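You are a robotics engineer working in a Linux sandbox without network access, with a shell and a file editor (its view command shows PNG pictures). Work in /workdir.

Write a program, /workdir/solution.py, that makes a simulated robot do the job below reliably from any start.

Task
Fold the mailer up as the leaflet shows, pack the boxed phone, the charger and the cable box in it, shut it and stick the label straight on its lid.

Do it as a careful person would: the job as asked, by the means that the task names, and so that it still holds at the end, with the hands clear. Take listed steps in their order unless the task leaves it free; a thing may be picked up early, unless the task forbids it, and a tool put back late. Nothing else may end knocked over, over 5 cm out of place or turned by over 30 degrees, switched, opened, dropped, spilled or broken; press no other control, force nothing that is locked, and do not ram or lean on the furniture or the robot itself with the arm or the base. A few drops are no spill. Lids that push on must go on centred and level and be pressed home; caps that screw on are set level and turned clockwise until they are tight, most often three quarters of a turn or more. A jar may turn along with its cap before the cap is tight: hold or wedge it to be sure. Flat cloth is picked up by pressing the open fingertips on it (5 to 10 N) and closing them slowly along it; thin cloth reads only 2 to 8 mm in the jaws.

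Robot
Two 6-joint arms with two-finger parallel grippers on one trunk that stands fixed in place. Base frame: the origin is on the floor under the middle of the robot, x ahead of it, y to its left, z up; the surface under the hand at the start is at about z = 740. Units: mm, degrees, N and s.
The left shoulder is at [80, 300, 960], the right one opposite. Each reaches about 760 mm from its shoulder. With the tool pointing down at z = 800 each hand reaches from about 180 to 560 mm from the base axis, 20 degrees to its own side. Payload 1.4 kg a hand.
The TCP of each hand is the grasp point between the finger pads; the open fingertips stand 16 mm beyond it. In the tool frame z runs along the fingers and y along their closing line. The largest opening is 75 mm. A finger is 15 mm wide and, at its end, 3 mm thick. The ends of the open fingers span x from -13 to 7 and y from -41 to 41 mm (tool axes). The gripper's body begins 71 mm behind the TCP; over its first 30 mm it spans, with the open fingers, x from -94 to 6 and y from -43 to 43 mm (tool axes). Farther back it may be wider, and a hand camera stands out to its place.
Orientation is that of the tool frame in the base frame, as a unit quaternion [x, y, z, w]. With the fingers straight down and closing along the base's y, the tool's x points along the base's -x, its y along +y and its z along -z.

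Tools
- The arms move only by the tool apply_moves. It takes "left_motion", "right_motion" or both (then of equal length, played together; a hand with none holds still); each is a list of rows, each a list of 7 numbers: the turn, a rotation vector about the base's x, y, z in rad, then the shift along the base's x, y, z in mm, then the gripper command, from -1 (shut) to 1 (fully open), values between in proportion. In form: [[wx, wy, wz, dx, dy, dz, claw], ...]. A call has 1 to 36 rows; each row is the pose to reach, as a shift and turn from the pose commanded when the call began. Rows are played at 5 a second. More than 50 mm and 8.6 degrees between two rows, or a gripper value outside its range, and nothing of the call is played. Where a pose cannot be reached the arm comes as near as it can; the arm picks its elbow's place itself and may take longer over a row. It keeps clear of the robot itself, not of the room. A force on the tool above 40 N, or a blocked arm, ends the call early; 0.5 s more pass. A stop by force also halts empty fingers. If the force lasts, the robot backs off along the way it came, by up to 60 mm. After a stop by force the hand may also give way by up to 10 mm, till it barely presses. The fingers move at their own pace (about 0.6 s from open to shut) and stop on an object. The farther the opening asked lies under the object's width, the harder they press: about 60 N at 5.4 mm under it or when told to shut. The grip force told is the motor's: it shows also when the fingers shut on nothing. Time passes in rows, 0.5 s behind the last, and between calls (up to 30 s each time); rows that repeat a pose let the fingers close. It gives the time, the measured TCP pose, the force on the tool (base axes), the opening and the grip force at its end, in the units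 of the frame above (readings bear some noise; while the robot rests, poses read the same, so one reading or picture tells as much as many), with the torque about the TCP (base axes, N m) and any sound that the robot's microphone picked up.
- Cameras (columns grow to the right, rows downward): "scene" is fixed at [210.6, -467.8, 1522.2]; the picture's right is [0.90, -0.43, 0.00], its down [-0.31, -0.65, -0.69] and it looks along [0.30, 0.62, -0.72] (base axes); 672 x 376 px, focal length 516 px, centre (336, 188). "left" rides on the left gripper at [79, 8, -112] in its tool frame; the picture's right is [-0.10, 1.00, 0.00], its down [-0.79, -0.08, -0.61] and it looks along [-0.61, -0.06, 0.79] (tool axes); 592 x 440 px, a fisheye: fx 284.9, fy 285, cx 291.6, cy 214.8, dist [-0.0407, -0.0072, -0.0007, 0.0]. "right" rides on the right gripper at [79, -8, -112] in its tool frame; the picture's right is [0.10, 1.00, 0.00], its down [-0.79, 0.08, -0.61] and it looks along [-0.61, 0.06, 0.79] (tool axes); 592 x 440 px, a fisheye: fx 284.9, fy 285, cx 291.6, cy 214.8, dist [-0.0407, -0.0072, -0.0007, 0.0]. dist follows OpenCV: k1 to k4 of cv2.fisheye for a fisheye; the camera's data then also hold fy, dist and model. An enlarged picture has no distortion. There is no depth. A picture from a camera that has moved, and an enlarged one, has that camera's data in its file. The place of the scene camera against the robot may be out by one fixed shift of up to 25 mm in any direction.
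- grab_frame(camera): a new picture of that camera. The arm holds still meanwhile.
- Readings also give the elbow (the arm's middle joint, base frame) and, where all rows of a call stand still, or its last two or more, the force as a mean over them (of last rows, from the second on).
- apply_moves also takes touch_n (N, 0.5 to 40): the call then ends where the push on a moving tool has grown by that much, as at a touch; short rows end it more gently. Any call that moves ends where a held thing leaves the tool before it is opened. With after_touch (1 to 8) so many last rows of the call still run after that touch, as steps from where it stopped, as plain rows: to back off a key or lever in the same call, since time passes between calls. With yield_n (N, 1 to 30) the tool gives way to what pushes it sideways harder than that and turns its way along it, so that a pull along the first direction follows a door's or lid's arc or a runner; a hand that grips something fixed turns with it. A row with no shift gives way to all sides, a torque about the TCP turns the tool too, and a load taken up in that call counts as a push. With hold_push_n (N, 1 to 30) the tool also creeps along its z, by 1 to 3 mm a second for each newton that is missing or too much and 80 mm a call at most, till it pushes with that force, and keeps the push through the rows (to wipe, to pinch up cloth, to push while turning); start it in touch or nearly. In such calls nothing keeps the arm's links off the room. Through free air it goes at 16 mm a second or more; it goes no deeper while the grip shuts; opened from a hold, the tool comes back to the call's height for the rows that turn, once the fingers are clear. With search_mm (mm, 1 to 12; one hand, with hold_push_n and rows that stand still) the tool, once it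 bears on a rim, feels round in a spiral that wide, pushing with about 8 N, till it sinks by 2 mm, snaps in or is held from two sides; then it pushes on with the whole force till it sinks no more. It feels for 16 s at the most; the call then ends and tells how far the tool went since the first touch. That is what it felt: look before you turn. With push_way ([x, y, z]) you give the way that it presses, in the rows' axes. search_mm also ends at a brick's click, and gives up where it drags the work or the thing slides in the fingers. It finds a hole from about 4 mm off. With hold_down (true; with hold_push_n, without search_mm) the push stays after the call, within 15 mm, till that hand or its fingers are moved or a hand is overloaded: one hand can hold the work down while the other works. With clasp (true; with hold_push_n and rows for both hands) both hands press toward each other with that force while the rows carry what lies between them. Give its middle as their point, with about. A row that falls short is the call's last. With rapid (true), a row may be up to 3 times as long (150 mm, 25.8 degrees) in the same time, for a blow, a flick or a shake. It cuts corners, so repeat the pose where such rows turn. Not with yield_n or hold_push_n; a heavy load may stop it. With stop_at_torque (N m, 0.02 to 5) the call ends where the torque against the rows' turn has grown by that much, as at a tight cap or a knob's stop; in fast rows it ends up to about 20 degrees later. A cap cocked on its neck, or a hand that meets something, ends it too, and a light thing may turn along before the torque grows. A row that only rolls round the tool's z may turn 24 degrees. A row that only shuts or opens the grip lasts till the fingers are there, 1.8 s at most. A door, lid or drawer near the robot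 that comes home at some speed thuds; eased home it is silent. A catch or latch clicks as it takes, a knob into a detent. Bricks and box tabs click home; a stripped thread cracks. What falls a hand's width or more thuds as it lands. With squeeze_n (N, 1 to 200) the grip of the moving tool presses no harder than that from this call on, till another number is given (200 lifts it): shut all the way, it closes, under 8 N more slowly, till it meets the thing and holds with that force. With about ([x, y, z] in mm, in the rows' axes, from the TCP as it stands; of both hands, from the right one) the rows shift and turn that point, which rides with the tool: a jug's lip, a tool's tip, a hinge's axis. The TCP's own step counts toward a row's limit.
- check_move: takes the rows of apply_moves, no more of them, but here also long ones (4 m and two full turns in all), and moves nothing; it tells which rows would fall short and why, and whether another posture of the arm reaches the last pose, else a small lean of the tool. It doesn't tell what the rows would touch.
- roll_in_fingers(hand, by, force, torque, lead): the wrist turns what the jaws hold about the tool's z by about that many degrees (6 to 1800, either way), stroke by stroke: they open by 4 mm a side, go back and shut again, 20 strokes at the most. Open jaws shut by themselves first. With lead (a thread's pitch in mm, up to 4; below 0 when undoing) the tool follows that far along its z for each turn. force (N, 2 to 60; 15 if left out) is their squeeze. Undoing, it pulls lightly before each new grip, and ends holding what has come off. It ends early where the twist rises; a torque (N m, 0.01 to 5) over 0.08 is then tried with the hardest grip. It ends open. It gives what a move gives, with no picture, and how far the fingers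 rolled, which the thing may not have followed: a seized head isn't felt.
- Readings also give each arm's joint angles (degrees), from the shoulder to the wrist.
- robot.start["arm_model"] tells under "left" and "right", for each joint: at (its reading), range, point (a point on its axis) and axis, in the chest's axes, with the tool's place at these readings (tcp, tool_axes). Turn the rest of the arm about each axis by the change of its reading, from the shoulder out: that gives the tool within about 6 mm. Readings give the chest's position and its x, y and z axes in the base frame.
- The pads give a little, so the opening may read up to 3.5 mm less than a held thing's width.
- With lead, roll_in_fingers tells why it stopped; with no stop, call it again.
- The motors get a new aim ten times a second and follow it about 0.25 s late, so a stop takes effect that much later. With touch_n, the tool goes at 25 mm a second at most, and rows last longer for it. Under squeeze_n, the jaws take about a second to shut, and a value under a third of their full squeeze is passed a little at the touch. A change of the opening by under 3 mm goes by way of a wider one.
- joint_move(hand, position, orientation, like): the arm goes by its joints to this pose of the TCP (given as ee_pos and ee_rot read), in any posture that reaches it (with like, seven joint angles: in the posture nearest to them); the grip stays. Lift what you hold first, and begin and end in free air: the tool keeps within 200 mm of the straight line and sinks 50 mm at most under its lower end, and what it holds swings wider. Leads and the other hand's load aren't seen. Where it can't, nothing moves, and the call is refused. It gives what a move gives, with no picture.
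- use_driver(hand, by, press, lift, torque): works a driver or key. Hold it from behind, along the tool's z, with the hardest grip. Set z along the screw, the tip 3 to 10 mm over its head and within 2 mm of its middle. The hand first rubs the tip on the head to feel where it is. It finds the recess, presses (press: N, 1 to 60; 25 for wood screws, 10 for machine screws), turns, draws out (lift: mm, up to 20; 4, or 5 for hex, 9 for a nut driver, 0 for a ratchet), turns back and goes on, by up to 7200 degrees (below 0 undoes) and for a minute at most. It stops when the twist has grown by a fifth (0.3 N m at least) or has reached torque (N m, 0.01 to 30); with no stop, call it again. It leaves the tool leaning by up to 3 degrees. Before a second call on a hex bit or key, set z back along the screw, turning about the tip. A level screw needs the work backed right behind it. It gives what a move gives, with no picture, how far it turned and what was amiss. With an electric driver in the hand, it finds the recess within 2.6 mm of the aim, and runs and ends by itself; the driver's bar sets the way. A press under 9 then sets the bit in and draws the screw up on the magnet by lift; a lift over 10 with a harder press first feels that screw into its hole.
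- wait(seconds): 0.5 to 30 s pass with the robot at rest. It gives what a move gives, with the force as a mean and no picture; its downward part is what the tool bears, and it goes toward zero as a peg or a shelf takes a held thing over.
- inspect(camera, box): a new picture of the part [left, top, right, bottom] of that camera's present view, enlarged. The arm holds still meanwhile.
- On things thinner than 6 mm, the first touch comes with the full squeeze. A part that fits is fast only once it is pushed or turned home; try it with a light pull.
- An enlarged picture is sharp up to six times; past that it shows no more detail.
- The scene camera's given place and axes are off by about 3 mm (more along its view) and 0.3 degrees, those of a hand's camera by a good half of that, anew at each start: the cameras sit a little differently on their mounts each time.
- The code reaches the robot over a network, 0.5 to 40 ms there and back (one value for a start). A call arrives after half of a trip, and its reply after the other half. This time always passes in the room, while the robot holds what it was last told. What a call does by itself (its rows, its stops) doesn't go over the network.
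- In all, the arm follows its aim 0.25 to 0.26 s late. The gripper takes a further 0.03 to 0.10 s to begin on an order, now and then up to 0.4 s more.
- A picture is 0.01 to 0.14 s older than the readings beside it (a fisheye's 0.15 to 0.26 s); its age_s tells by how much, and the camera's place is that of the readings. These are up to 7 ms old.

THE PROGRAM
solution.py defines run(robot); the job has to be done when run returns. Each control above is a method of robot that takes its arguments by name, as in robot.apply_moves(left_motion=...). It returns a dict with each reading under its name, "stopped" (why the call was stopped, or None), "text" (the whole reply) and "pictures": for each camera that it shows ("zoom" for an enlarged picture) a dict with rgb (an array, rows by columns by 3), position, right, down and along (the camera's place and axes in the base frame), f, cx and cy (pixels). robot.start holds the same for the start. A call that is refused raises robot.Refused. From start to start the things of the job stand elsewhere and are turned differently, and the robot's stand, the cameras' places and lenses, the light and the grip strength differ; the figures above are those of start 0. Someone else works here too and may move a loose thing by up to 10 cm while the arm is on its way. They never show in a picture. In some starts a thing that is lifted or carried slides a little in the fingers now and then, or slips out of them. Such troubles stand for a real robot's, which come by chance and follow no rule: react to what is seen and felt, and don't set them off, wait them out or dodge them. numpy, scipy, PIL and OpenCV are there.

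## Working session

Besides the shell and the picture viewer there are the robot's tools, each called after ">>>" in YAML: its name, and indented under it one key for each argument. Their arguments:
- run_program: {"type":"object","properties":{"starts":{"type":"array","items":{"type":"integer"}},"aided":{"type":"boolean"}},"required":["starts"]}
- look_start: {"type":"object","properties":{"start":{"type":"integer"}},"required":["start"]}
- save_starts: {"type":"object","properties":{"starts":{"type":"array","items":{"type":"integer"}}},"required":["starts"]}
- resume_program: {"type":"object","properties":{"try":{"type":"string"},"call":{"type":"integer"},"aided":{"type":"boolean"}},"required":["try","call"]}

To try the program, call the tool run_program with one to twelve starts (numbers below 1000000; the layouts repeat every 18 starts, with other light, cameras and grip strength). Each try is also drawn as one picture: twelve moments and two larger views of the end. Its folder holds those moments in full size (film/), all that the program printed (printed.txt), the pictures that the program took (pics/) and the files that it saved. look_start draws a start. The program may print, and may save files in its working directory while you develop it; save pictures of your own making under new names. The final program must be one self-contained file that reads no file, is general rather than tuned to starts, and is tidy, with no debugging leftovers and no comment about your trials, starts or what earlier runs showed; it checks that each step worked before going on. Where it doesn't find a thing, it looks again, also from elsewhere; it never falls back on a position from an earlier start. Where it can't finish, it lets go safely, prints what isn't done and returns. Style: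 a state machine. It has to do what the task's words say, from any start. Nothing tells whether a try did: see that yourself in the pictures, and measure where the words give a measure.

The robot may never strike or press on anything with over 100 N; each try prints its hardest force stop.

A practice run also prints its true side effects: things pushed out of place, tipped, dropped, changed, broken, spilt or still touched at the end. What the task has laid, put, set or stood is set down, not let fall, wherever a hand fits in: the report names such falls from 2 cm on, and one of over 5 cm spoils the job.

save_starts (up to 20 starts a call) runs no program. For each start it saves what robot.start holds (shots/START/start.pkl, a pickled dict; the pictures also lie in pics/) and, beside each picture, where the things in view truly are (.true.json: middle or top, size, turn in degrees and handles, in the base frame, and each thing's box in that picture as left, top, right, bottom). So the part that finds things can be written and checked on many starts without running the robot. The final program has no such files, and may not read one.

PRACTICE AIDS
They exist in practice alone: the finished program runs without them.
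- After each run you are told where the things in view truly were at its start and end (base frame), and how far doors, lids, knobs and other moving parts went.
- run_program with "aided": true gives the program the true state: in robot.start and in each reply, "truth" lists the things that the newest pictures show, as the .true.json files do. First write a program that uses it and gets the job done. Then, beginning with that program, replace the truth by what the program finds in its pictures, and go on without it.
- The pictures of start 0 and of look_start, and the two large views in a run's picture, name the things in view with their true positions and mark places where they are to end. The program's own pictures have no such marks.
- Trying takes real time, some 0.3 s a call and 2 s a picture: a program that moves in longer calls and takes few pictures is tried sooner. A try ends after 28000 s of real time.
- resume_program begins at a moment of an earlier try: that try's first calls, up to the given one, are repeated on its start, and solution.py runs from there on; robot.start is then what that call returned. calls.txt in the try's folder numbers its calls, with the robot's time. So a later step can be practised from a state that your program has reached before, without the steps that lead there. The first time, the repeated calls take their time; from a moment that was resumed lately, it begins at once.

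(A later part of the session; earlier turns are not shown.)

```bash
cd /workdir && cat src/c_*.py && cat dbg.py && cat solution.py
```

```text
# ---------------------------------------------------------------- keeping clear

DEPTHS = vec(0, 25, 56, 73, 87)                     # along a finger, from its end
HEELS = vec(-5, -28, -57, -94, -94)                 # tool x of its sloping edge there
THICKNESS = vec(1.8, 5.5, 18, 26, 26)
CORNERS = vec(*itertools.product((-1, 1), (-1, 0, 1), (-1, 1)))
CROSSBAR = pose((0, 0, 861)), vec(156, 460, 35)
CELL = 5.0                                          # of the maps of the table
TABLE_GRID = np.stack(np.meshgrid(np.arange(100, 900, CELL), np.arange(-680, 680, CELL), [0.0], indexing="ij"), -1)[:, :, 0]


def cells(P):
    return ((P[..., :2] - TABLE_GRID[0, 0, :2]) / CELL)[..., ::-1].astype(np.float32)


def on_map(image, P):
    """The values of a map of the table under a two-dimensional array of points."""
    return cv2.remap(image, cells(P), None, cv2.INTER_LINEAR, borderMode=cv2.BORDER_REPLICATE)


def box_distance(P, centre, half):
    d = np.abs(P - centre) - half
    return np.sqrt((np.maximum(d, 0) ** 2).sum(-1)) + np.minimum(d.max(-1), 0)


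def gripper_distance(P, opening):
    """Distance of points, given in the tool frame, from the gripper; below 0 within it."""
    x, y, z = P[..., 0], np.abs(P[..., 1]), P[..., 2]
    depth, across = 16 - z, y - opening / 2
    sideways = np.maximum(x - 7, 0.72 * (np.interp(depth, DEPTHS, HEELS) - x))
    outward = np.maximum(-across, 0.95 * (across - np.interp(depth, DEPTHS, THICKNESS)))
    lengthwise = np.maximum(-depth, depth - 87)
    parts = [(sideways, outward, lengthwise), (np.abs(x + 43.5) - 50.5, y - 46, np.abs(z + 84) - 18),
             (np.hypot(x + 44, y) - 31, np.abs(z + 150) - 50, -99), (np.abs(x - 45) - 50, y - 20, np.abs(z + 112) - 16)]
    best = np.inf
    for a, b, c in parts:
        outside = np.sqrt(np.maximum(a, 0) ** 2 + np.maximum(b, 0) ** 2 + np.maximum(c, 0) ** 2)
        best = np.minimum(best, outside + np.minimum(np.maximum(np.maximum(a, b), c), 0))
    return best


def gripper_points():
    """Points on the gripper, fingertips first, and how far each moves along y for a millimetre of opening."""
    rows = []
    for depth in (0, 20, 38, 56, 73, 87):
        heel, thick = np.interp(depth, DEPTHS, HEELS), np.interp(depth, DEPTHS, THICKNESS)
        rows += [(x, s * thick, 16 - depth, s / 2) for s in (1, -1) for x in np.linspace(heel, 7, 2 + depth // 30)]
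    rows += [(x, y, z, 0) for x in (-94, -44, 7) for y in (-46, 0, 46) for z in (-66, -101)]
    rows += [(x, y, z, 0) for x in (35, 65, 95) for y in (-20, 20) for z in (-96, -128)]
    rows = np.array(rows, float)
    return rows[:, :3], np.outer(rows[:, 3], (0, 1, 0))


GRIPPER_AT, GRIPPER_OPENS = gripper_points()
TIPS = 4
# Balls round the arm: the joint that each rides behind, its place from that joint with the arm upright, its radius.
BALLS = [(1, 0, 0, 90, 45), (1, 0, 0, 180, 42), (2, 0, 0, 0, 52), (2, -60, 0, 55, 50), (2, -60, 0, 120, 36),
         (2, -60, 0, 180, 36), (3, 0, 0, 0, 44), (3, -35, 0, 35, 38), (3, 0, 0, 74, 42), (3, -45, 0, 74, 36),
         (3, -75, 0, 74, 36)]
BALL_JOINT, BALL_AT, BALL_SIZE = np.array(BALLS)[:, 0], np.array(BALLS, float)[:, 1:4], vec(*np.array(BALLS)[:, 4], 36)


def card_points(step=8.0):
    """Points all over each panel, in the middle of the card."""
    points = {}
    for name, panel in PANELS.items():
        poly = panel["poly"]
        grid = np.mgrid[poly[:, 0].min():poly[:, 0].max():step, poly[:, 1].min():poly[:, 1].max():step].reshape(2, -1).T
        rim = [np.linspace(a, b, int(np.linalg.norm(b - a) / 6) + 1, endpoint=False) for a, b in zip(poly, np.roll(poly, -1, 0))]
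        P = np.concatenate([grid[inside(poly, grid)], *rim])
        points[name] = np.column_stack([P, np.zeros(len(P))])
    return points


CARD_POINTS = card_points()


def card_cloud(frames, skip=()):
    return np.concatenate([apply(frames[name], CARD_POINTS[name]) for name in NAMES if name not in skip] or [np.zeros((1, 3))])


class Posture:
    """An arm and its gripper at a series of true joint angles."""

    def __init__(self, arm, q, opening):
        self.arm, self.q = arm, np.atleast_2d(q)
        self.opening = np.broadcast_to(np.asarray(opening, float), len(self.q))[:, None]
        self.T, joints, turns = arm.chain(self.q)
        self.points = self.outward(GRIPPER_AT + GRIPPER_OPENS * self.opening[..., None])
        if arm.load:
            self.points = np.concatenate([self.points, self.outward(apply(arm.load[0], CORNERS * arm.load[1])[None])], 1)
        balls = joints[:, BALL_JOINT] + np.einsum("nkij,kj->nki", turns[:, BALL_JOINT], BALL_AT)
        self.balls = np.concatenate([balls, self.outward(vec(-44, 0, -130)[None, None])], 1)

    def outward(self, P):
        return P @ self.T[:, :3, :3].transpose(0, 2, 1) + self.T[:, None, :3, 3]

    def distance(self, P, pick=slice(None)):
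        """From the gripper, at each pose, to each of the points."""
        P = (P - self.T[pick, None, :3, 3]) @ self.T[pick, :3, :3]
        gaps = gripper_distance(P, self.opening[pick])
        if self.arm.load:
            T, half, _ = self.arm.load
            return np.minimum(gaps, box_distance((P - T[:3, 3]) @ T[:3, :3], 0, half))
        return gaps

    def least(self, distance):
        return np.minimum(distance(self.points).min(1), (distance(self.balls) - BALL_SIZE).min(1))

    def from_box(self, T, half):
        return self.least(lambda P: box_distance((P - T[:3, 3]) @ T[:3, :3], 0, half))

    def from_clutter(self, top, distances):
        return self.least(lambda P: np.hypot(on_map(distances, P), np.maximum(P[..., 2] - top, 0)))

    def from_table(self, z, tips=False):
        return np.minimum(self.points[:, 0 if tips else TIPS:, 2].min(1), (self.balls[..., 2] - BALL_SIZE).min(1)) - z

    def from_cloud(self, P, pick=slice(None)):
        balls = np.linalg.norm(self.balls[pick, 6:, None] - P[::7], axis=-1).min(2) - BALL_SIZE[6:]
        return np.minimum(self.distance(P, pick).min(1), balls.min(1)) - HALF_CARD

    def from_arm(self, other):
        gaps = (np.linalg.norm(self.balls[:, :, None] - other.balls[:, None], axis=-1) - BALL_SIZE - BALL_SIZE[:, None]).min((1, 2))
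        for a, b in ((self, other), (other, self)):
            gaps = np.minimum(gaps, np.minimum(a.distance(b.points).min(1), (a.distance(b.balls) - BALL_SIZE).min(1)))
        return gaps


def shortfall(value, least, good):
    """Cost of a margin: nothing from good on, growing below that, prohibitive under least."""
    value = np.min(value)
    return 4 * (max(good - value, 0) / (good - least)) ** 2 + (PROHIBITIVE + least - value if value < least else 0)


PROHIBITIVE = 100.0


def search(cost, bounds, rng, count, rival=np.inf, known=()):
    """Random search within bounds, beside points known from before, narrowed round the best finds unless these are far
    worse than a rival's cost. cost(x) gives a cost and a result; the best such pair is returned, and its x."""
    low, high = np.array(bounds, float).T
    found = []
    for spread, keep in ((None, 0), (0.18, 6), (0.09, 4), (0.04, 2)):
        if spread is None:
            tried = np.array([*known, *rng.uniform(low, high, (count, len(low)))])
        elif found[0][0] > rival + 2 * PROHIBITIVE:
            break
        else:
            seeds = np.array([x for _, _, x in found[:keep]])
            tried = seeds[rng.integers(keep, size=count // 2)] + rng.normal(size=(count // 2, len(low))) * spread * (high - low)
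        found += [(*cost(x), x) for x in np.clip(tried, low, high)]
        found.sort(key=lambda item: item[0])
    return found[0]


def find_path(start, goal, free, low, high, rng):
    """Joint angles to pass through from start to goal, by two growing trees. free(a, b) tests a straight piece."""
    if free(start, goal):
        return [goal]
    trees = [[(start, None)], [(goal, None)]]
    for attempt in range(600):
        grown, other = trees[attempt % 2], trees[1 - attempt % 2]
        aim = np.clip(start + (goal - start) * rng.uniform() + rng.normal(size=6) * vec(20, 20, 20, 25, 25, 35), low, high)
        near = min(grown, key=lambda node: np.linalg.norm(node[0] - aim))
        aim = near[0] + (aim - near[0]) * min(1, rng.uniform(10, 40) / np.linalg.norm(aim - near[0]))
        if not free(near[0], aim):
            continue
        grown.append((aim, near))
        link = min(other, key=lambda node: np.linalg.norm(node[0] - aim))
        if free(aim, link[0]):
            halves = []
            for node in (grown[-1], link):
                halves.append([])
                while node:
                    halves[-1].append(node[0])
                    node = node[1]
            first, second = halves[::-1] if attempt % 2 else halves
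            path, k = first[::-1] + second, 0
            while k < len(path) - 2:
                if free(path[k], path[k + 2]):
                    del path[k + 1]
                else:
                    k += 1
            return path[1:]
    return None
from core import *
import core, pickle, json, os, glob, time
np.set_printoptions(precision=1,suppress=True,linewidth=170)
TN={'front wall':'front','back wall':'back','lid':'lid','tuck flap':'flap'}
for n,e in (('right','R'),('left','L')):
    TN.update({f'{n} front ear':'front ear'+e,f'{n} back ear':'back ear'+e,f'{n} lid wing':'wing'+e,f'{n} outer wall':'outer'+e,f'{n} wall top':'top'+e,f'{n} inner wall':'inner'+e})
def draw(pic,frames,scale=1):
    im=cv2.resize(pic['rgb'][...,::-1],None,fx=scale,fy=scale,interpolation=cv2.INTER_CUBIC)
    _,Q,X,kind=visible_edges(frames,pic['position'])
    for p,k in zip(project(Q,pic),kind):
        if np.abs(p).max()<2000: cv2.circle(im,(int((p[0]+.5)*scale*4-2),int((p[1]+.5)*scale*4-2)),3,[(0,0,255),(0,255,0),(255,0,0)][k],-1,cv2.LINE_AA,2)
    return im
class Spy:
    """wraps robot: keeps the newest truth, counts calls"""
    def __init__(s,robot,n=0,start=None):
        s.r=robot; s.start=start or robot.start; s.Refused=robot.Refused; s.truth={}; s.fresh={}; s.n=n; s.note(robot.start); s.last=robot.start
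    def say(s,*a): pass
    def note(s,r):
        t=r.get('truth')
        if t is None: return
        if isinstance(t,dict): t=t['things']
        s.fresh={x['name']:x for x in t}; s.truth.update(s.fresh)
    def __getattr__(s,k):
        f=getattr(s.r,k)
        def g(**kw):
            r=f(**kw); s.n+=1; s.note(r)
            if 'clock' in r: s.last=r
            if r.get('stopped'): print('STOPPED',s.n,r['stopped'])
            ex=[l for l in r['text'].splitlines() if not l.startswith(('left_','right_','left joints','right joints','chest','clock','taken','stops so far','stopped in')) and 'times; it has' not in l]
            if ex and k in('apply_moves','wait'): s.say('TEXT',s.n,ex)
            return r
        return g
    def angles(s,fresh=True): return {TN[n[7:]]:round(t['now']) for n,t in (s.fresh if fresh else s.truth).items() if n[7:] in TN}
    def mailer(s):
        m=s.truth['mailer']; return [int(x) for x in (*m['centre'],m['yaw'],m['tilt'])]
def tip(rig,h): return apply(inverse(rig.world.mailer),apply(rig.world.tool(h),TIP))
def lean(az,tilt,roll=0): return yaw_turn(az)@turn([0,-tilt,0])@yaw_turn(roll)@DOWN
def short(A): return ' '.join(f"{k.replace('front ear','fe').replace('back ear','be')}={v:.0f}" for k,v in A.items() if abs(v)>1.5)
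SKIP=('fit','view','track','slide','step','let_go','shapes','send','line','log','robot','rig','world','arms','eyes','folder','packer','closer','labeller','mover')
def parts(job): return {'job':job,'rig':job.rig,'world':job.rig.world,**job.rig.arms,**{k:v for k,v in vars(job).items() if k in('eyes','folder','packer','closer','labeller','mover')}}
def checkpoint(job,tag=''):
    r=job.rig.robot; os.makedirs('/workdir/ck',exist_ok=True)
    rep=job.rig.robot.wait(seconds=0.5); job.rig.take(rep)
    def ok(v):
        try: pickle.dumps(v); return True
        except Exception: return False
    st={n:{k:v for k,v in vars(o).items() if k not in SKIP and ok(v)} for n,o in parts(job).items()}
    key=np.array([rep['clock'],*rep['left_ee_pos'],*rep['right_ee_pos']])
    start={k:v for k,v in r.start.items() if k!='pictures'}; start['pictures']={c:{**p,'rgb':p['rgb'] if c=='scene' else None} for c,p in r.start['pictures'].items()}
    pickle.dump((st,r.n,r.truth,start),open('/workdir/ck/'+'_'.join(f'{x:.2f}' for x in key)+'.pkl','wb')); print(f' CK{tag}{r.n} t{rep["clock"]:.0f} c{time.process_time():.0f}')
def restore(robot,path=None):
    s=robot.start
    if path is None:
        if s['clock']<0.01: return Job(Spy(robot)),False
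        key=np.array([s['clock'],*s['left_ee_pos'],*s['right_ee_pos']])
        fs=glob.glob('/workdir/ck/*.pkl'); d=[np.abs(np.array([float(x) for x in os.path.basename(f)[:-4].split('_')])-key).sum() for f in fs]
        path=fs[int(np.argmin(d))]
        if min(d)>2: print('restore mismatch',min(d))
    st,n,truth,start=pickle.load(open(path,'rb'))
    spy=Spy(robot,n,start); spy.truth={**truth,**spy.truth}; job=Job(spy)
    for name,o in parts(job).items(): vars(o).update(st.get(name,{}))
    for e in SIGN:
        if job.world.angles['outer'+e]>80 and truth.get('mailer '+{'L':'left','R':'right'}[e]+' outer wall',{}).get('now',0)>85: job.done.add(e); job.world.lock(e)
    return job,True
def truth_boxes(rig,T=None):
    T=T or rig.robot.truth
    for n,k in (('boxed phone','phone'),('charger','charger'),('cable box','cable box')):
        t=T[n]; rig.boxes[k]=pose(t['centre'],yaw_turn(t['yaw'])),vec(*t['size'])/2
    t=T['label']; L=pose([*t['centre'][:2],740+40],yaw_turn(t['yaw']))
    rig.boxes['feeder']=L@pose((0,41,-2.5)),vec(60,59,37.5); rig.boxes['label']=L@pose((0,0,35)),vec(30,42,1)
    far=card_cloud(panel_frames(rig.world.mailer,{}))[:,0].max()
    rig.boxes['leaflet']=pose(vec(far+25,0,740),turn([0,-50,0]))@pose((200,0,-10)),vec(200,300,10)
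def calibrate(job):
    rig=job.rig; robot=rig.robot; w=rig.world
    m=robot.truth['mailer']; w.x[30:33]=[m['yaw'],*m['centre'][:2]]
    vs=[rig.view(c,robot.start['pictures'][c]) for c in ('left','right','scene')]
    for v in vs: w.aim(v,8 if v.camera!='scene' else 2)
    v=vs[2]; w.x[27:30]=cross(np.radians(v.rest[:3]),w.mailer[:3,3]-v.raw['position']); v.rest[:]=0
    f,s=w.fit(vs,(12,8,5,3,2,2))
    c=apply(w.mailer,(0,30,0))*[1,1,0]+[10,0,0]
    for tilt,roll,p in ((25,50,(0,120,860)),(20,-40,(-40,110,850)),(30,0,(20,90,840))):
        rig.move(200,**{h:[Stop(pose(c+vec(*p)*[1,SIDE[h],1],lean(-35*SIDE[h],tilt,roll*SIDE[h])),0)] for h in HANDS})
        vs=[rig.view(c) for c in HANDS]
        for v in vs: w.aim(v,3)
        f,s=w.fit(vs)
    print('cal',f.sum(),s.sum(),w.x[30:34],robot.mailer())
    truth_boxes(rig)
NV=[0]
def report(job,tag,views=None,sync=False):
    """take pictures, print truth against the estimate; sync: adopt the truth"""
    rig=job.rig; r=rig.robot; w=rig.world; A={}; vs=[]
    for c in views or ('scene',):
        vs.append(rig.close_up(apply(w.mailer,(0,30,50)),150) if c=='scene' else rig.view(c)); A.update(r.angles())
    print(f'{tag} #{r.n} true: {short(A)} {r.mailer()} L{tip(rig,"left")} R{tip(rig,"right")}')
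    for v in vs: v.maps=v.colour=None
    NV[0]+=1; pickle.dump((w.x.copy(),w.P.copy(),vs,r.angles(False),A,r.mailer(),r.start['arm_model']),open(f'look_{r.n:03d}.pkl','wb'))
    if sync:
        for k,v in A.items(): w.expect(k,v,1)
        m=r.mailer()
        if abs(m[0]-w.x[31])>5 or abs(m[1]-w.x[32])>5 or abs(wrap(m[3]-w.x[30]))>2: print('  mailer moved',w.x[30:33])
    return A
Stop.torque=np.zeros(3)
def logged(job):
    """one line per move into log.txt"""
    rig=job.rig; r=rig.robot; w=rig.world; out=open('log.txt','w',buffering=1)
    def line(hands):
        M=inverse(w.mailer); fr=sys._getframe(2); names=[]
        while fr and fr.f_code.co_name!='run':
            if fr.f_code.co_name not in('send','play','follow','go','move','take'): names.append(fr.f_code.co_name)
            fr=fr.f_back
        s=f'{r.n} t{r.last.get("clock",0):.0f} {"<".join(names[:2])}'
        for h in HANDS:
            a=rig.arms[h]; g=rig.goal[h]
            if h in hands or (g is not None and g.load.any()):
                t=tip(rig,h); e=t-apply(M,apply(g.T,TIP)) if g is not None else vec(0,0,0)
                s+=f' {h[0].upper()}{t} e{e} felt{(M[:3,:3]@rig.felt(h)).round().astype(int)} F{np.linalg.norm(a.force):.0f}'
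                if a.opening>0.3: s+=f' o{a.opening:.1f}/{r.last.get(h+"_gripper_force",0):.0f}'
        out.write(' '.join((s+f' | {short(r.angles())} m{r.mailer()[:2]}{r.mailer()[3:]}').split()).replace('[ ','[')+'\n')
    real=rig.send
    def send(rows,options):
        try: real(rows,options)
        finally: line(rows[0])
    rig.send=send; rig.log=lambda *a:out.write(' '.join(map(str,a))+'\n'); rig.line=lambda:line(()); r.say=rig.log
import sys
_restore=restore
def restore(robot,path=None):
    job,resumed=_restore(robot,path); logged(job); return job,resumed
def snap(w,v,tag):
    if v is not None: cv2.imwrite(f'fit_{tag}.png',draw(w.pic(v),w.frames(),2))
def desc(w,way):
    M=inverse(w.mailer); out=[]
    for T in way.posture.T[[1,-1]]:
        L=M@T; b=-L[:3,2]; out.append(f'tip{apply(L,TIP).round()} az{heading(b):.0f} tilt{np.degrees(np.arccos(b[2])):.0f} x{L[:3,0]}')
    return ' '.join((f'{way.hand} {way.cost:.1f} '+' -> '.join(out)).split())
def refit(job,hand,loose=(2,6)):
    w=job.world; v=job.rig.view(hand); m=job.rig.robot.mailer()
    if 'mailer' in job.rig.robot.fresh and not getattr(job,'dry',0) and np.hypot(m[0]-w.x[31],m[1]-w.x[32])>12: print('  SYNC mailer',m,w.x[30:33]); w.x[30:33]=m[3],m[0],m[1]
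    w.loosen(*loose); w.fit([v]); snap(w,v,job.rig.robot.n)
    if v is not None: job.rig.log('fit',w.x[30:34],short(w.angles),'| true',short(job.rig.robot.angles()))
def do_push(job,name,plans,sec,keep=False,hands=HANDS):
    f=job.folder; rig=job.rig; w=job.world
    c,work,hold=min((f.two_handed(*f.push_plan(name,*p),hands) for p in plans),key=lambda r:r[0])
    if c>=100:
        for p in plans:
            for h in hands: why(job,f.best_way(*f.push_plan(name,*p),[h]))
        raise Trouble('no way')
    print(name,round(c,1),desc(w,work),'\n  hold',desc(w,hold).split('->')[1])
    f.hold(hold); rig.travel(work.hand,work.stops); refit(job,work.hand,(1,3)); f.push(work,name,sec)
    if not keep: f.release()
    return work
def why(job,way):
    rig=job.rig; w=job.world; P=way.posture; a=rig.arms[way.hand]; q=P.q-w.offset(way.hand)
    print('   ',desc(w,way)); print('    margin',a.margin(q).round(),'worst q',q[np.argmin(a.margin(q))].round(),'table',P.from_table(w.table).min().round(),{n:int(P.from_box(*b).min()) for n,b in rig.boxes.items() if P.from_box(*b).min()<25})
    out=[]
    for k,s in enumerate(way.stops):
        g={n:P.from_cloud(apply(w.frames(**s.shape)[n],CARD_POINTS[n]),slice(k,k+1))[0] for n in NAMES if n not in s.touch}; n=min(g,key=g.get); out.append(f'{n}:{g[n]:.0f}')
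    print('    card',*out)

def do_roll(job,e):
    f=job.folder; rig=job.rig; w=job.world; h={'L':'left','R':'right'}[e]
    work=f.best_way(*f.roll_plan(e),[h]); hold=f.best_way(*f.pinch_plan(e),[OTHER[h]],lambda way:f.crowding(work,way),30)
    print('roll',e,desc(w,work),'\n  hold',desc(w,hold).split('->')[0],f.crowding(work,hold))
    if work.cost+hold.cost>100: why(job,work); why(job,hold); raise Trouble('no way')
    rig.travel(hold.hand,hold.stops); refit(job,hold.hand,(1,3)); f.pinch(hold)
    rig.travel(h,work.stops); refit(job,h,(1,3)); f.roll(work,e); f.release()

def do_side(job,e,steps='fbnr',to=None):
    f=job.folder; rig=job.rig; w=job.world; h={'L':'left','R':'right'}[e]; s=SIGN[e]
    if to:
        keep=w.x[30:33].copy(); w.x[30:33]=to; roll=f.best_way(*f.roll_plan(e),[h]); hold=f.best_way(*f.pinch_plan(e),[OTHER[h]],lambda way:f.crowding(roll,way),30); print(f.crowding(roll,hold)); w.x[30:33]=keep
        rig.travel(hold.hand,hold.build()); refit(job,hold.hand,(1,3)); f.pinch(hold); f.slide(*to)
    if f.holding: hold=Way(f.holding,None,[rig.here(f.holding)],rig.posture(f.holding,[rig.here(f.holding)]*2),0); roll=f.best_way(*f.roll_plan(e),[h],lambda way:f.crowding(way,hold))
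    else: roll=f.best_way(*f.roll_plan(e),[h]); hold=f.best_way(*f.pinch_plan(e),[OTHER[h]],lambda way:f.crowding(roll,way),30)
    print('roll',e,desc(w,roll),'\n  hold',desc(w,hold).split('->')[0],f.crowding(roll,hold))
    if roll.cost+hold.cost>100: why(job,roll); why(job,hold); raise Trouble('no way')
    if not f.holding: rig.travel(hold.hand,hold.stops); refit(job,hold.hand,(1,3)); f.pinch(hold)
    def push(name,plans,sec):
        way=min((f.best_way(*f.push_plan(name,*p),[h],lambda way:f.crowding(way,hold),150) for p in plans),key=lambda way:way.cost)
        print(name,desc(w,way),f.crowding(way,hold))
        if way.cost>100: why(job,way); raise Trouble('no way')
        rig.travel(h,way.stops); refit(job,h,(1,3)); f.push(way,name,sec); report(job,name,(h,),sync=True)
    n='back ear'+e
    if 'b' in steps: push(n,[(n,((146.3*s,72),(146.3*s,90)),146,16,None,None,8)],6)
    n='front ear'+e
    if 'f' in steps: push(n,[(n,((146.3*s,-72),(146.3*s,-95)),146,16),(n,((128*s,-108),(138*s,-108)),146,22)],6)
    if 'n' in steps: push('back',[('back',((93*s,90),(93*s,108)),93,14)],1)
    if 'f' in steps: checkpoint(job,'ears')
    if 'r' in steps:
        rig.travel(h,roll.stops); refit(job,h,(1,3)); f.roll(roll,e); f.release()
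def do_wings(job):
    c=job.closer; rig=job.rig; w=job.world
    for e,h,bend in (('L','left',None),('R','right',106)):
        n='wing'+e; work=c.best_way(*c.wing_plan(e),[h],None,100); hold=c.best_way(*c.clamp_plan(bend),[OTHER[h]],lambda way:c.crowding(work,way.part(0,3)),40)
        print(n,desc(w,work),'\n  hold',desc(w,hold),c.crowding(work,hold.part(0,3)))
        if work.cost+hold.cost>100: why(job,work); why(job,hold); raise Trouble('no way')
        rig.travel(hold.hand,hold.stops[:3]); refit(job,hold.hand,(1,3)); c.pinch(hold)
        rig.travel(h,work.build()); refit(job,h,(1,3)); c.push(work,n,6); report(job,n,(h,),sync=True)
        if bend: c.bend(hold,2)
        else: c.release()
    report(job,'flap',sync=True)
def do_tuck(job,hands=HANDS):
    c=job.closer; rig=job.rig; w=job.world
    cost,work,hold=c.two_handed(*c.tuck_plan(),hands,(4,None),c.backstop_way)
    print('tuck',cost,desc(w,work),[round(s.grip) for s in work.stops],'\n  hold',desc(w,hold))
    if cost>100: why(job,work); why(job,hold); raise Trouble('no way')
    rig.travel(work.hand,work.stops); refit(job,work.hand,(1,3)); c.draw_lid(work); c.back_up(hold); report(job,'drawn',(work.hand,)); c.tuck(work); c.release(); report(job,'tucked',(work.hand,'scene'),sync=True)

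def pack_view(v):
    d={k:x for k,x in vars(v).items() if k not in('maps','colour')}; d['raw']={**v.raw,'rgb':cv2.imencode('.png',v.raw['rgb'])[1]}; d['rest']=v.rest.copy(); return d
def unpack_view(d):
    v=View(d['camera'],{**d['raw'],'rgb':cv2.imdecode(d['raw']['rgb'],1)},d['hands'],d['balls'],d['q'],d['way'],d.get('goods',())); v.rest=d['rest'].copy(); return v
def off_text(job):
    r=job.rig.robot; w=job.world; T=r.angles(False); m=r.mailer()
    bad=' '.join(f"{k.replace('front ear','fe').replace('back ear','be')}:{w.angles[k]:.0f}!{v}" for k,v in T.items() if abs(v-w.angles[k])>5)
    return f'd[{wrap(w.x[30]-m[3]):.0f} {w.x[31]-m[0]:.0f} {w.x[32]-m[1]:.0f}] {bad}'
def goods_text(job):
    T=job.rig.robot.truth; m=T['mailer']; M=inverse(pose(m['centre'],yaw_turn(m['yaw'])))
    return ' '.join(f"{n[:3]}{apply(M,T[n]['centre']).round().astype(int).tolist()}{wrap(T[n]['yaw']-m['yaw']):.0f}".replace(' ','') for n in ('boxed phone','charger','cable box','label') if n in T and np.abs(apply(M,T[n]['centre'])).max()<120)
def watched(job,troubles=3,until=None,again=2):
    """checkpoints, truth against estimate, recordings of every track"""
    rig=job.rig; r=rig.robot; w=job.world; e=job.eyes; left=[troubles]; last=[None]
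    fit=w.fit
    def fitted(views,*a,**k): last[0]=fit(views,*a,**k); return last[0]
    w.fit=fitted; track=e.track; view=rig.view; seen={}
    def viewed(*a,**k): v=view(*a,**k); seen.update(r.angles()); return v
    rig.view=viewed
    def tracked(views,moved=(1,3),**ranges):
        rec=dict(x=w.x.copy(),P=w.P.copy(),views=[pack_view(v) for v in views],moved=moved,ranges=ranges,true=r.angles(False),m=r.mailer(),marks=w.tip_marks,model=r.start['arm_model'],fresh=dict(seen)); ok='FAILED'
        try: track(views,moved,**ranges); ok=''
        finally:
            pickle.dump(rec,open(f'tr_{r.n:04d}.pkl','wb')); seen.clear()
            rig.log(f'  track {r.n} {ok} {last[0][0]:.0f}/{last[0][1]:.0f}',off_text(job))
            if ok: print(f'  track {r.n} {ok} {last[0][0]:.0f}/{last[0][1]:.0f}',off_text(job))
    e.track=tracked; step=job.step; let_go=job.let_go; slide=job.mover.slide
    def slid(route):
        a=r.mailer(); job.slides=getattr(job,'slides',0)+1
        if job.slides>12: raise KeyboardInterrupt
        try: slide(route)
        finally: print(f'  slide {a[3]},{a[0]},{a[1]} for {route[:14][-1].round().astype(int)} -> {r.mailer()[3]},{r.mailer()[0]},{r.mailer()[1]} #{r.n}',off_text(job))
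    job.mover.slide=slid
    def let(): left[0]-=1; let_go()
    job.let_go=let
    def stepped(*s):
        rig.log('=====',*s); n=r.n; step(*s)
        if s[0]=='look' or job.unsure is None:
            m=r.mailer(); print(f'{" ".join(getattr(job,"worked",s) if s[0]=="look" else s)}: {short({k:v for k,v in r.angles(False).items() if k[-1] not in job.done or k[:4]=="wing"})} m{m[3]},{m[0]},{m[1]}',off_text(job),goods_text(job) if s[0] in("pack","lay_label","smooth_label") else "",end=''); checkpoint(job)
            if until and until(job): raise KeyboardInterrupt
        if s[0]!='look': job.worked=s
        if left[0]<=0 or job.unsure is None and job.state() and job.tries[job.state()]>=again: raise KeyboardInterrupt
    job.step=stepped
def drive(robot,troubles=3,until=None,before=None,again=2,most=1600):
    real=sys.stdout; sys.stdout=open('out.txt','w',buffering=1)
    try:
        job,resumed=restore(robot); watched(job,troubles,lambda job:job.rig.robot.last['clock']>most or until and until(job),again)
        if resumed: job.tries.clear()
        if before: before(job)
        job.run()
    except KeyboardInterrupt: pass
    except Exception:
        import traceback; print(traceback.format_exc()[-900:])
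    sys.stdout=real; print(open('out.txt').read().splitlines()[-1][:60])
TRUE_NAME={'phone':'boxed phone'}
def true_of(job,name):
    t=job.rig.robot.truth[TRUE_NAME.get(name,name)]; return np.array([*t['centre'],t['yaw'],t.get('tilt',0)]).round().astype(int)
def early_tests(robot):
    job,_=restore(robot); watched(job,9); rig=job.rig; p=job.packer; lb=job.labeller; w=job.world
    job.survey()
    for name in GOODS:
        try:
            n=0
            while p.packing_way(name,False).cost>30 and n<3:
                n+=1; a=true_of(job,name); way=job.reach_for(name,lambda:p.fetching_way(name)); p.fetch(way,name); aim=rig.boxes[name][0][:3,3].round(); job.locate(name)
                print('fetch',name,round(way.cost),a,'for',aim,'->',true_of(job,name),'seen',place_of(rig.boxes[name][0]).round(),rig.robot.n)
            if n:
                way=job.reach_for(name,lambda:p.packing_way(name,False)); p.take(way,name); print(' took',rig.arms[way.hand].opening); p.set_down(way.hand); job.locate(name)
        except Trouble as e: print(name,e,rig.robot.n); job.let_go()
    lb.place=lambda end=1: pose(vec(385,-20,840),yaw_turn(-90+90-90*end))
    for _ in range(2):
        try:
            job.locate('label'); take=job.reach_for('label',lb.taking_way); print('label',desc(w,take),len(take.stops),true_of(job,'label'),'seen',place_of(rig.boxes['label'][0]).round(),rig.robot.n)
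            lb.take(take); lay=take.then; rig.view(take.hand); print(' taken',rig.arms[take.hand].opening,true_of(job,'label'),rig.robot.n)
            rig.travel(lay.hand,lay.stops); rig.busy.add(lay.hand); L=w.tool(lay.hand)@inverse(lb.grip)
            view=job.eyes.lookout(L[:3,3],[OTHER[take.hand]],steep=True); seen=job.eyes.held_label(view,L)
            print(' held',place_of(L).round(),L[2,3].round(),'seen',seen is not None and place_of(seen).round(),'true',true_of(job,'label'),rig.robot.n)
            if seen is not None: break
            rig.busy.clear()
        except Trouble as e: print('label',e,rig.robot.n); job.let_go()
def label_test(robot,edges=False):
    real=sys.stdout; sys.stdout=open('out.txt','w',buffering=1)
    try:
        job,_=restore(robot); watched(job,9); rig=job.rig; lb=job.labeller; w=job.world
        job.step('survey'); job.done|={'L','R',*GOODS}
        lb.place=lambda end=1: w.mailer@pose(vec(0,0,HALF_CARD),yaw_turn(90-90*end))
        job.arranged=lambda plan,unfit,room: None
        take=lb.take
        def taken(way):
            print(' take',way.hand,round(way.cost),len(way.stops),way.stops[-1].pinching,true_of(job,'label'),'seen',place_of(rig.boxes['label'][0]).round(),rig.robot.n); take(way); rig.view(way.hand); print(' taken',rig.arms[way.hand].opening,true_of(job,'label'))
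        lb.take=taken
        if job.world.place[1]>400 or job.world.place[2]>150: lb.place=lambda end=1: pose(vec(385,20,742.3 if job.world.place[1]<300 else 742.3),yaw_turn(-90+90-90*end))
        if edges: on=lb.on_label; tw=lb.best_way; lb.best_way=lambda b,bounds,*a,**k: tw(b,bounds,*a,**k) if len(bounds)!=2 else Way('left',None,[type('S',(),{'pinching':0})],type('P',(),{'from_box':lambda *a:np.array([99.])}),999)
        for _ in range(4):
            if 'label laid' not in job.done: job.step('lay_label' if lb.carrier else 'take_label')
        if 'label laid' in job.done: job.step('smooth_label'); job.eyes.review(); print(goods_text(job),true_of(job,'label'))
    except Exception:
        import traceback; print(traceback.format_exc()[-900:])
    sys.stdout=real; print(open('out.txt').read().splitlines()[-1][:60])
import sys; sys.path.insert(0,'/workdir')
from dbg import *
def run(robot):
    label_test(robot)
```

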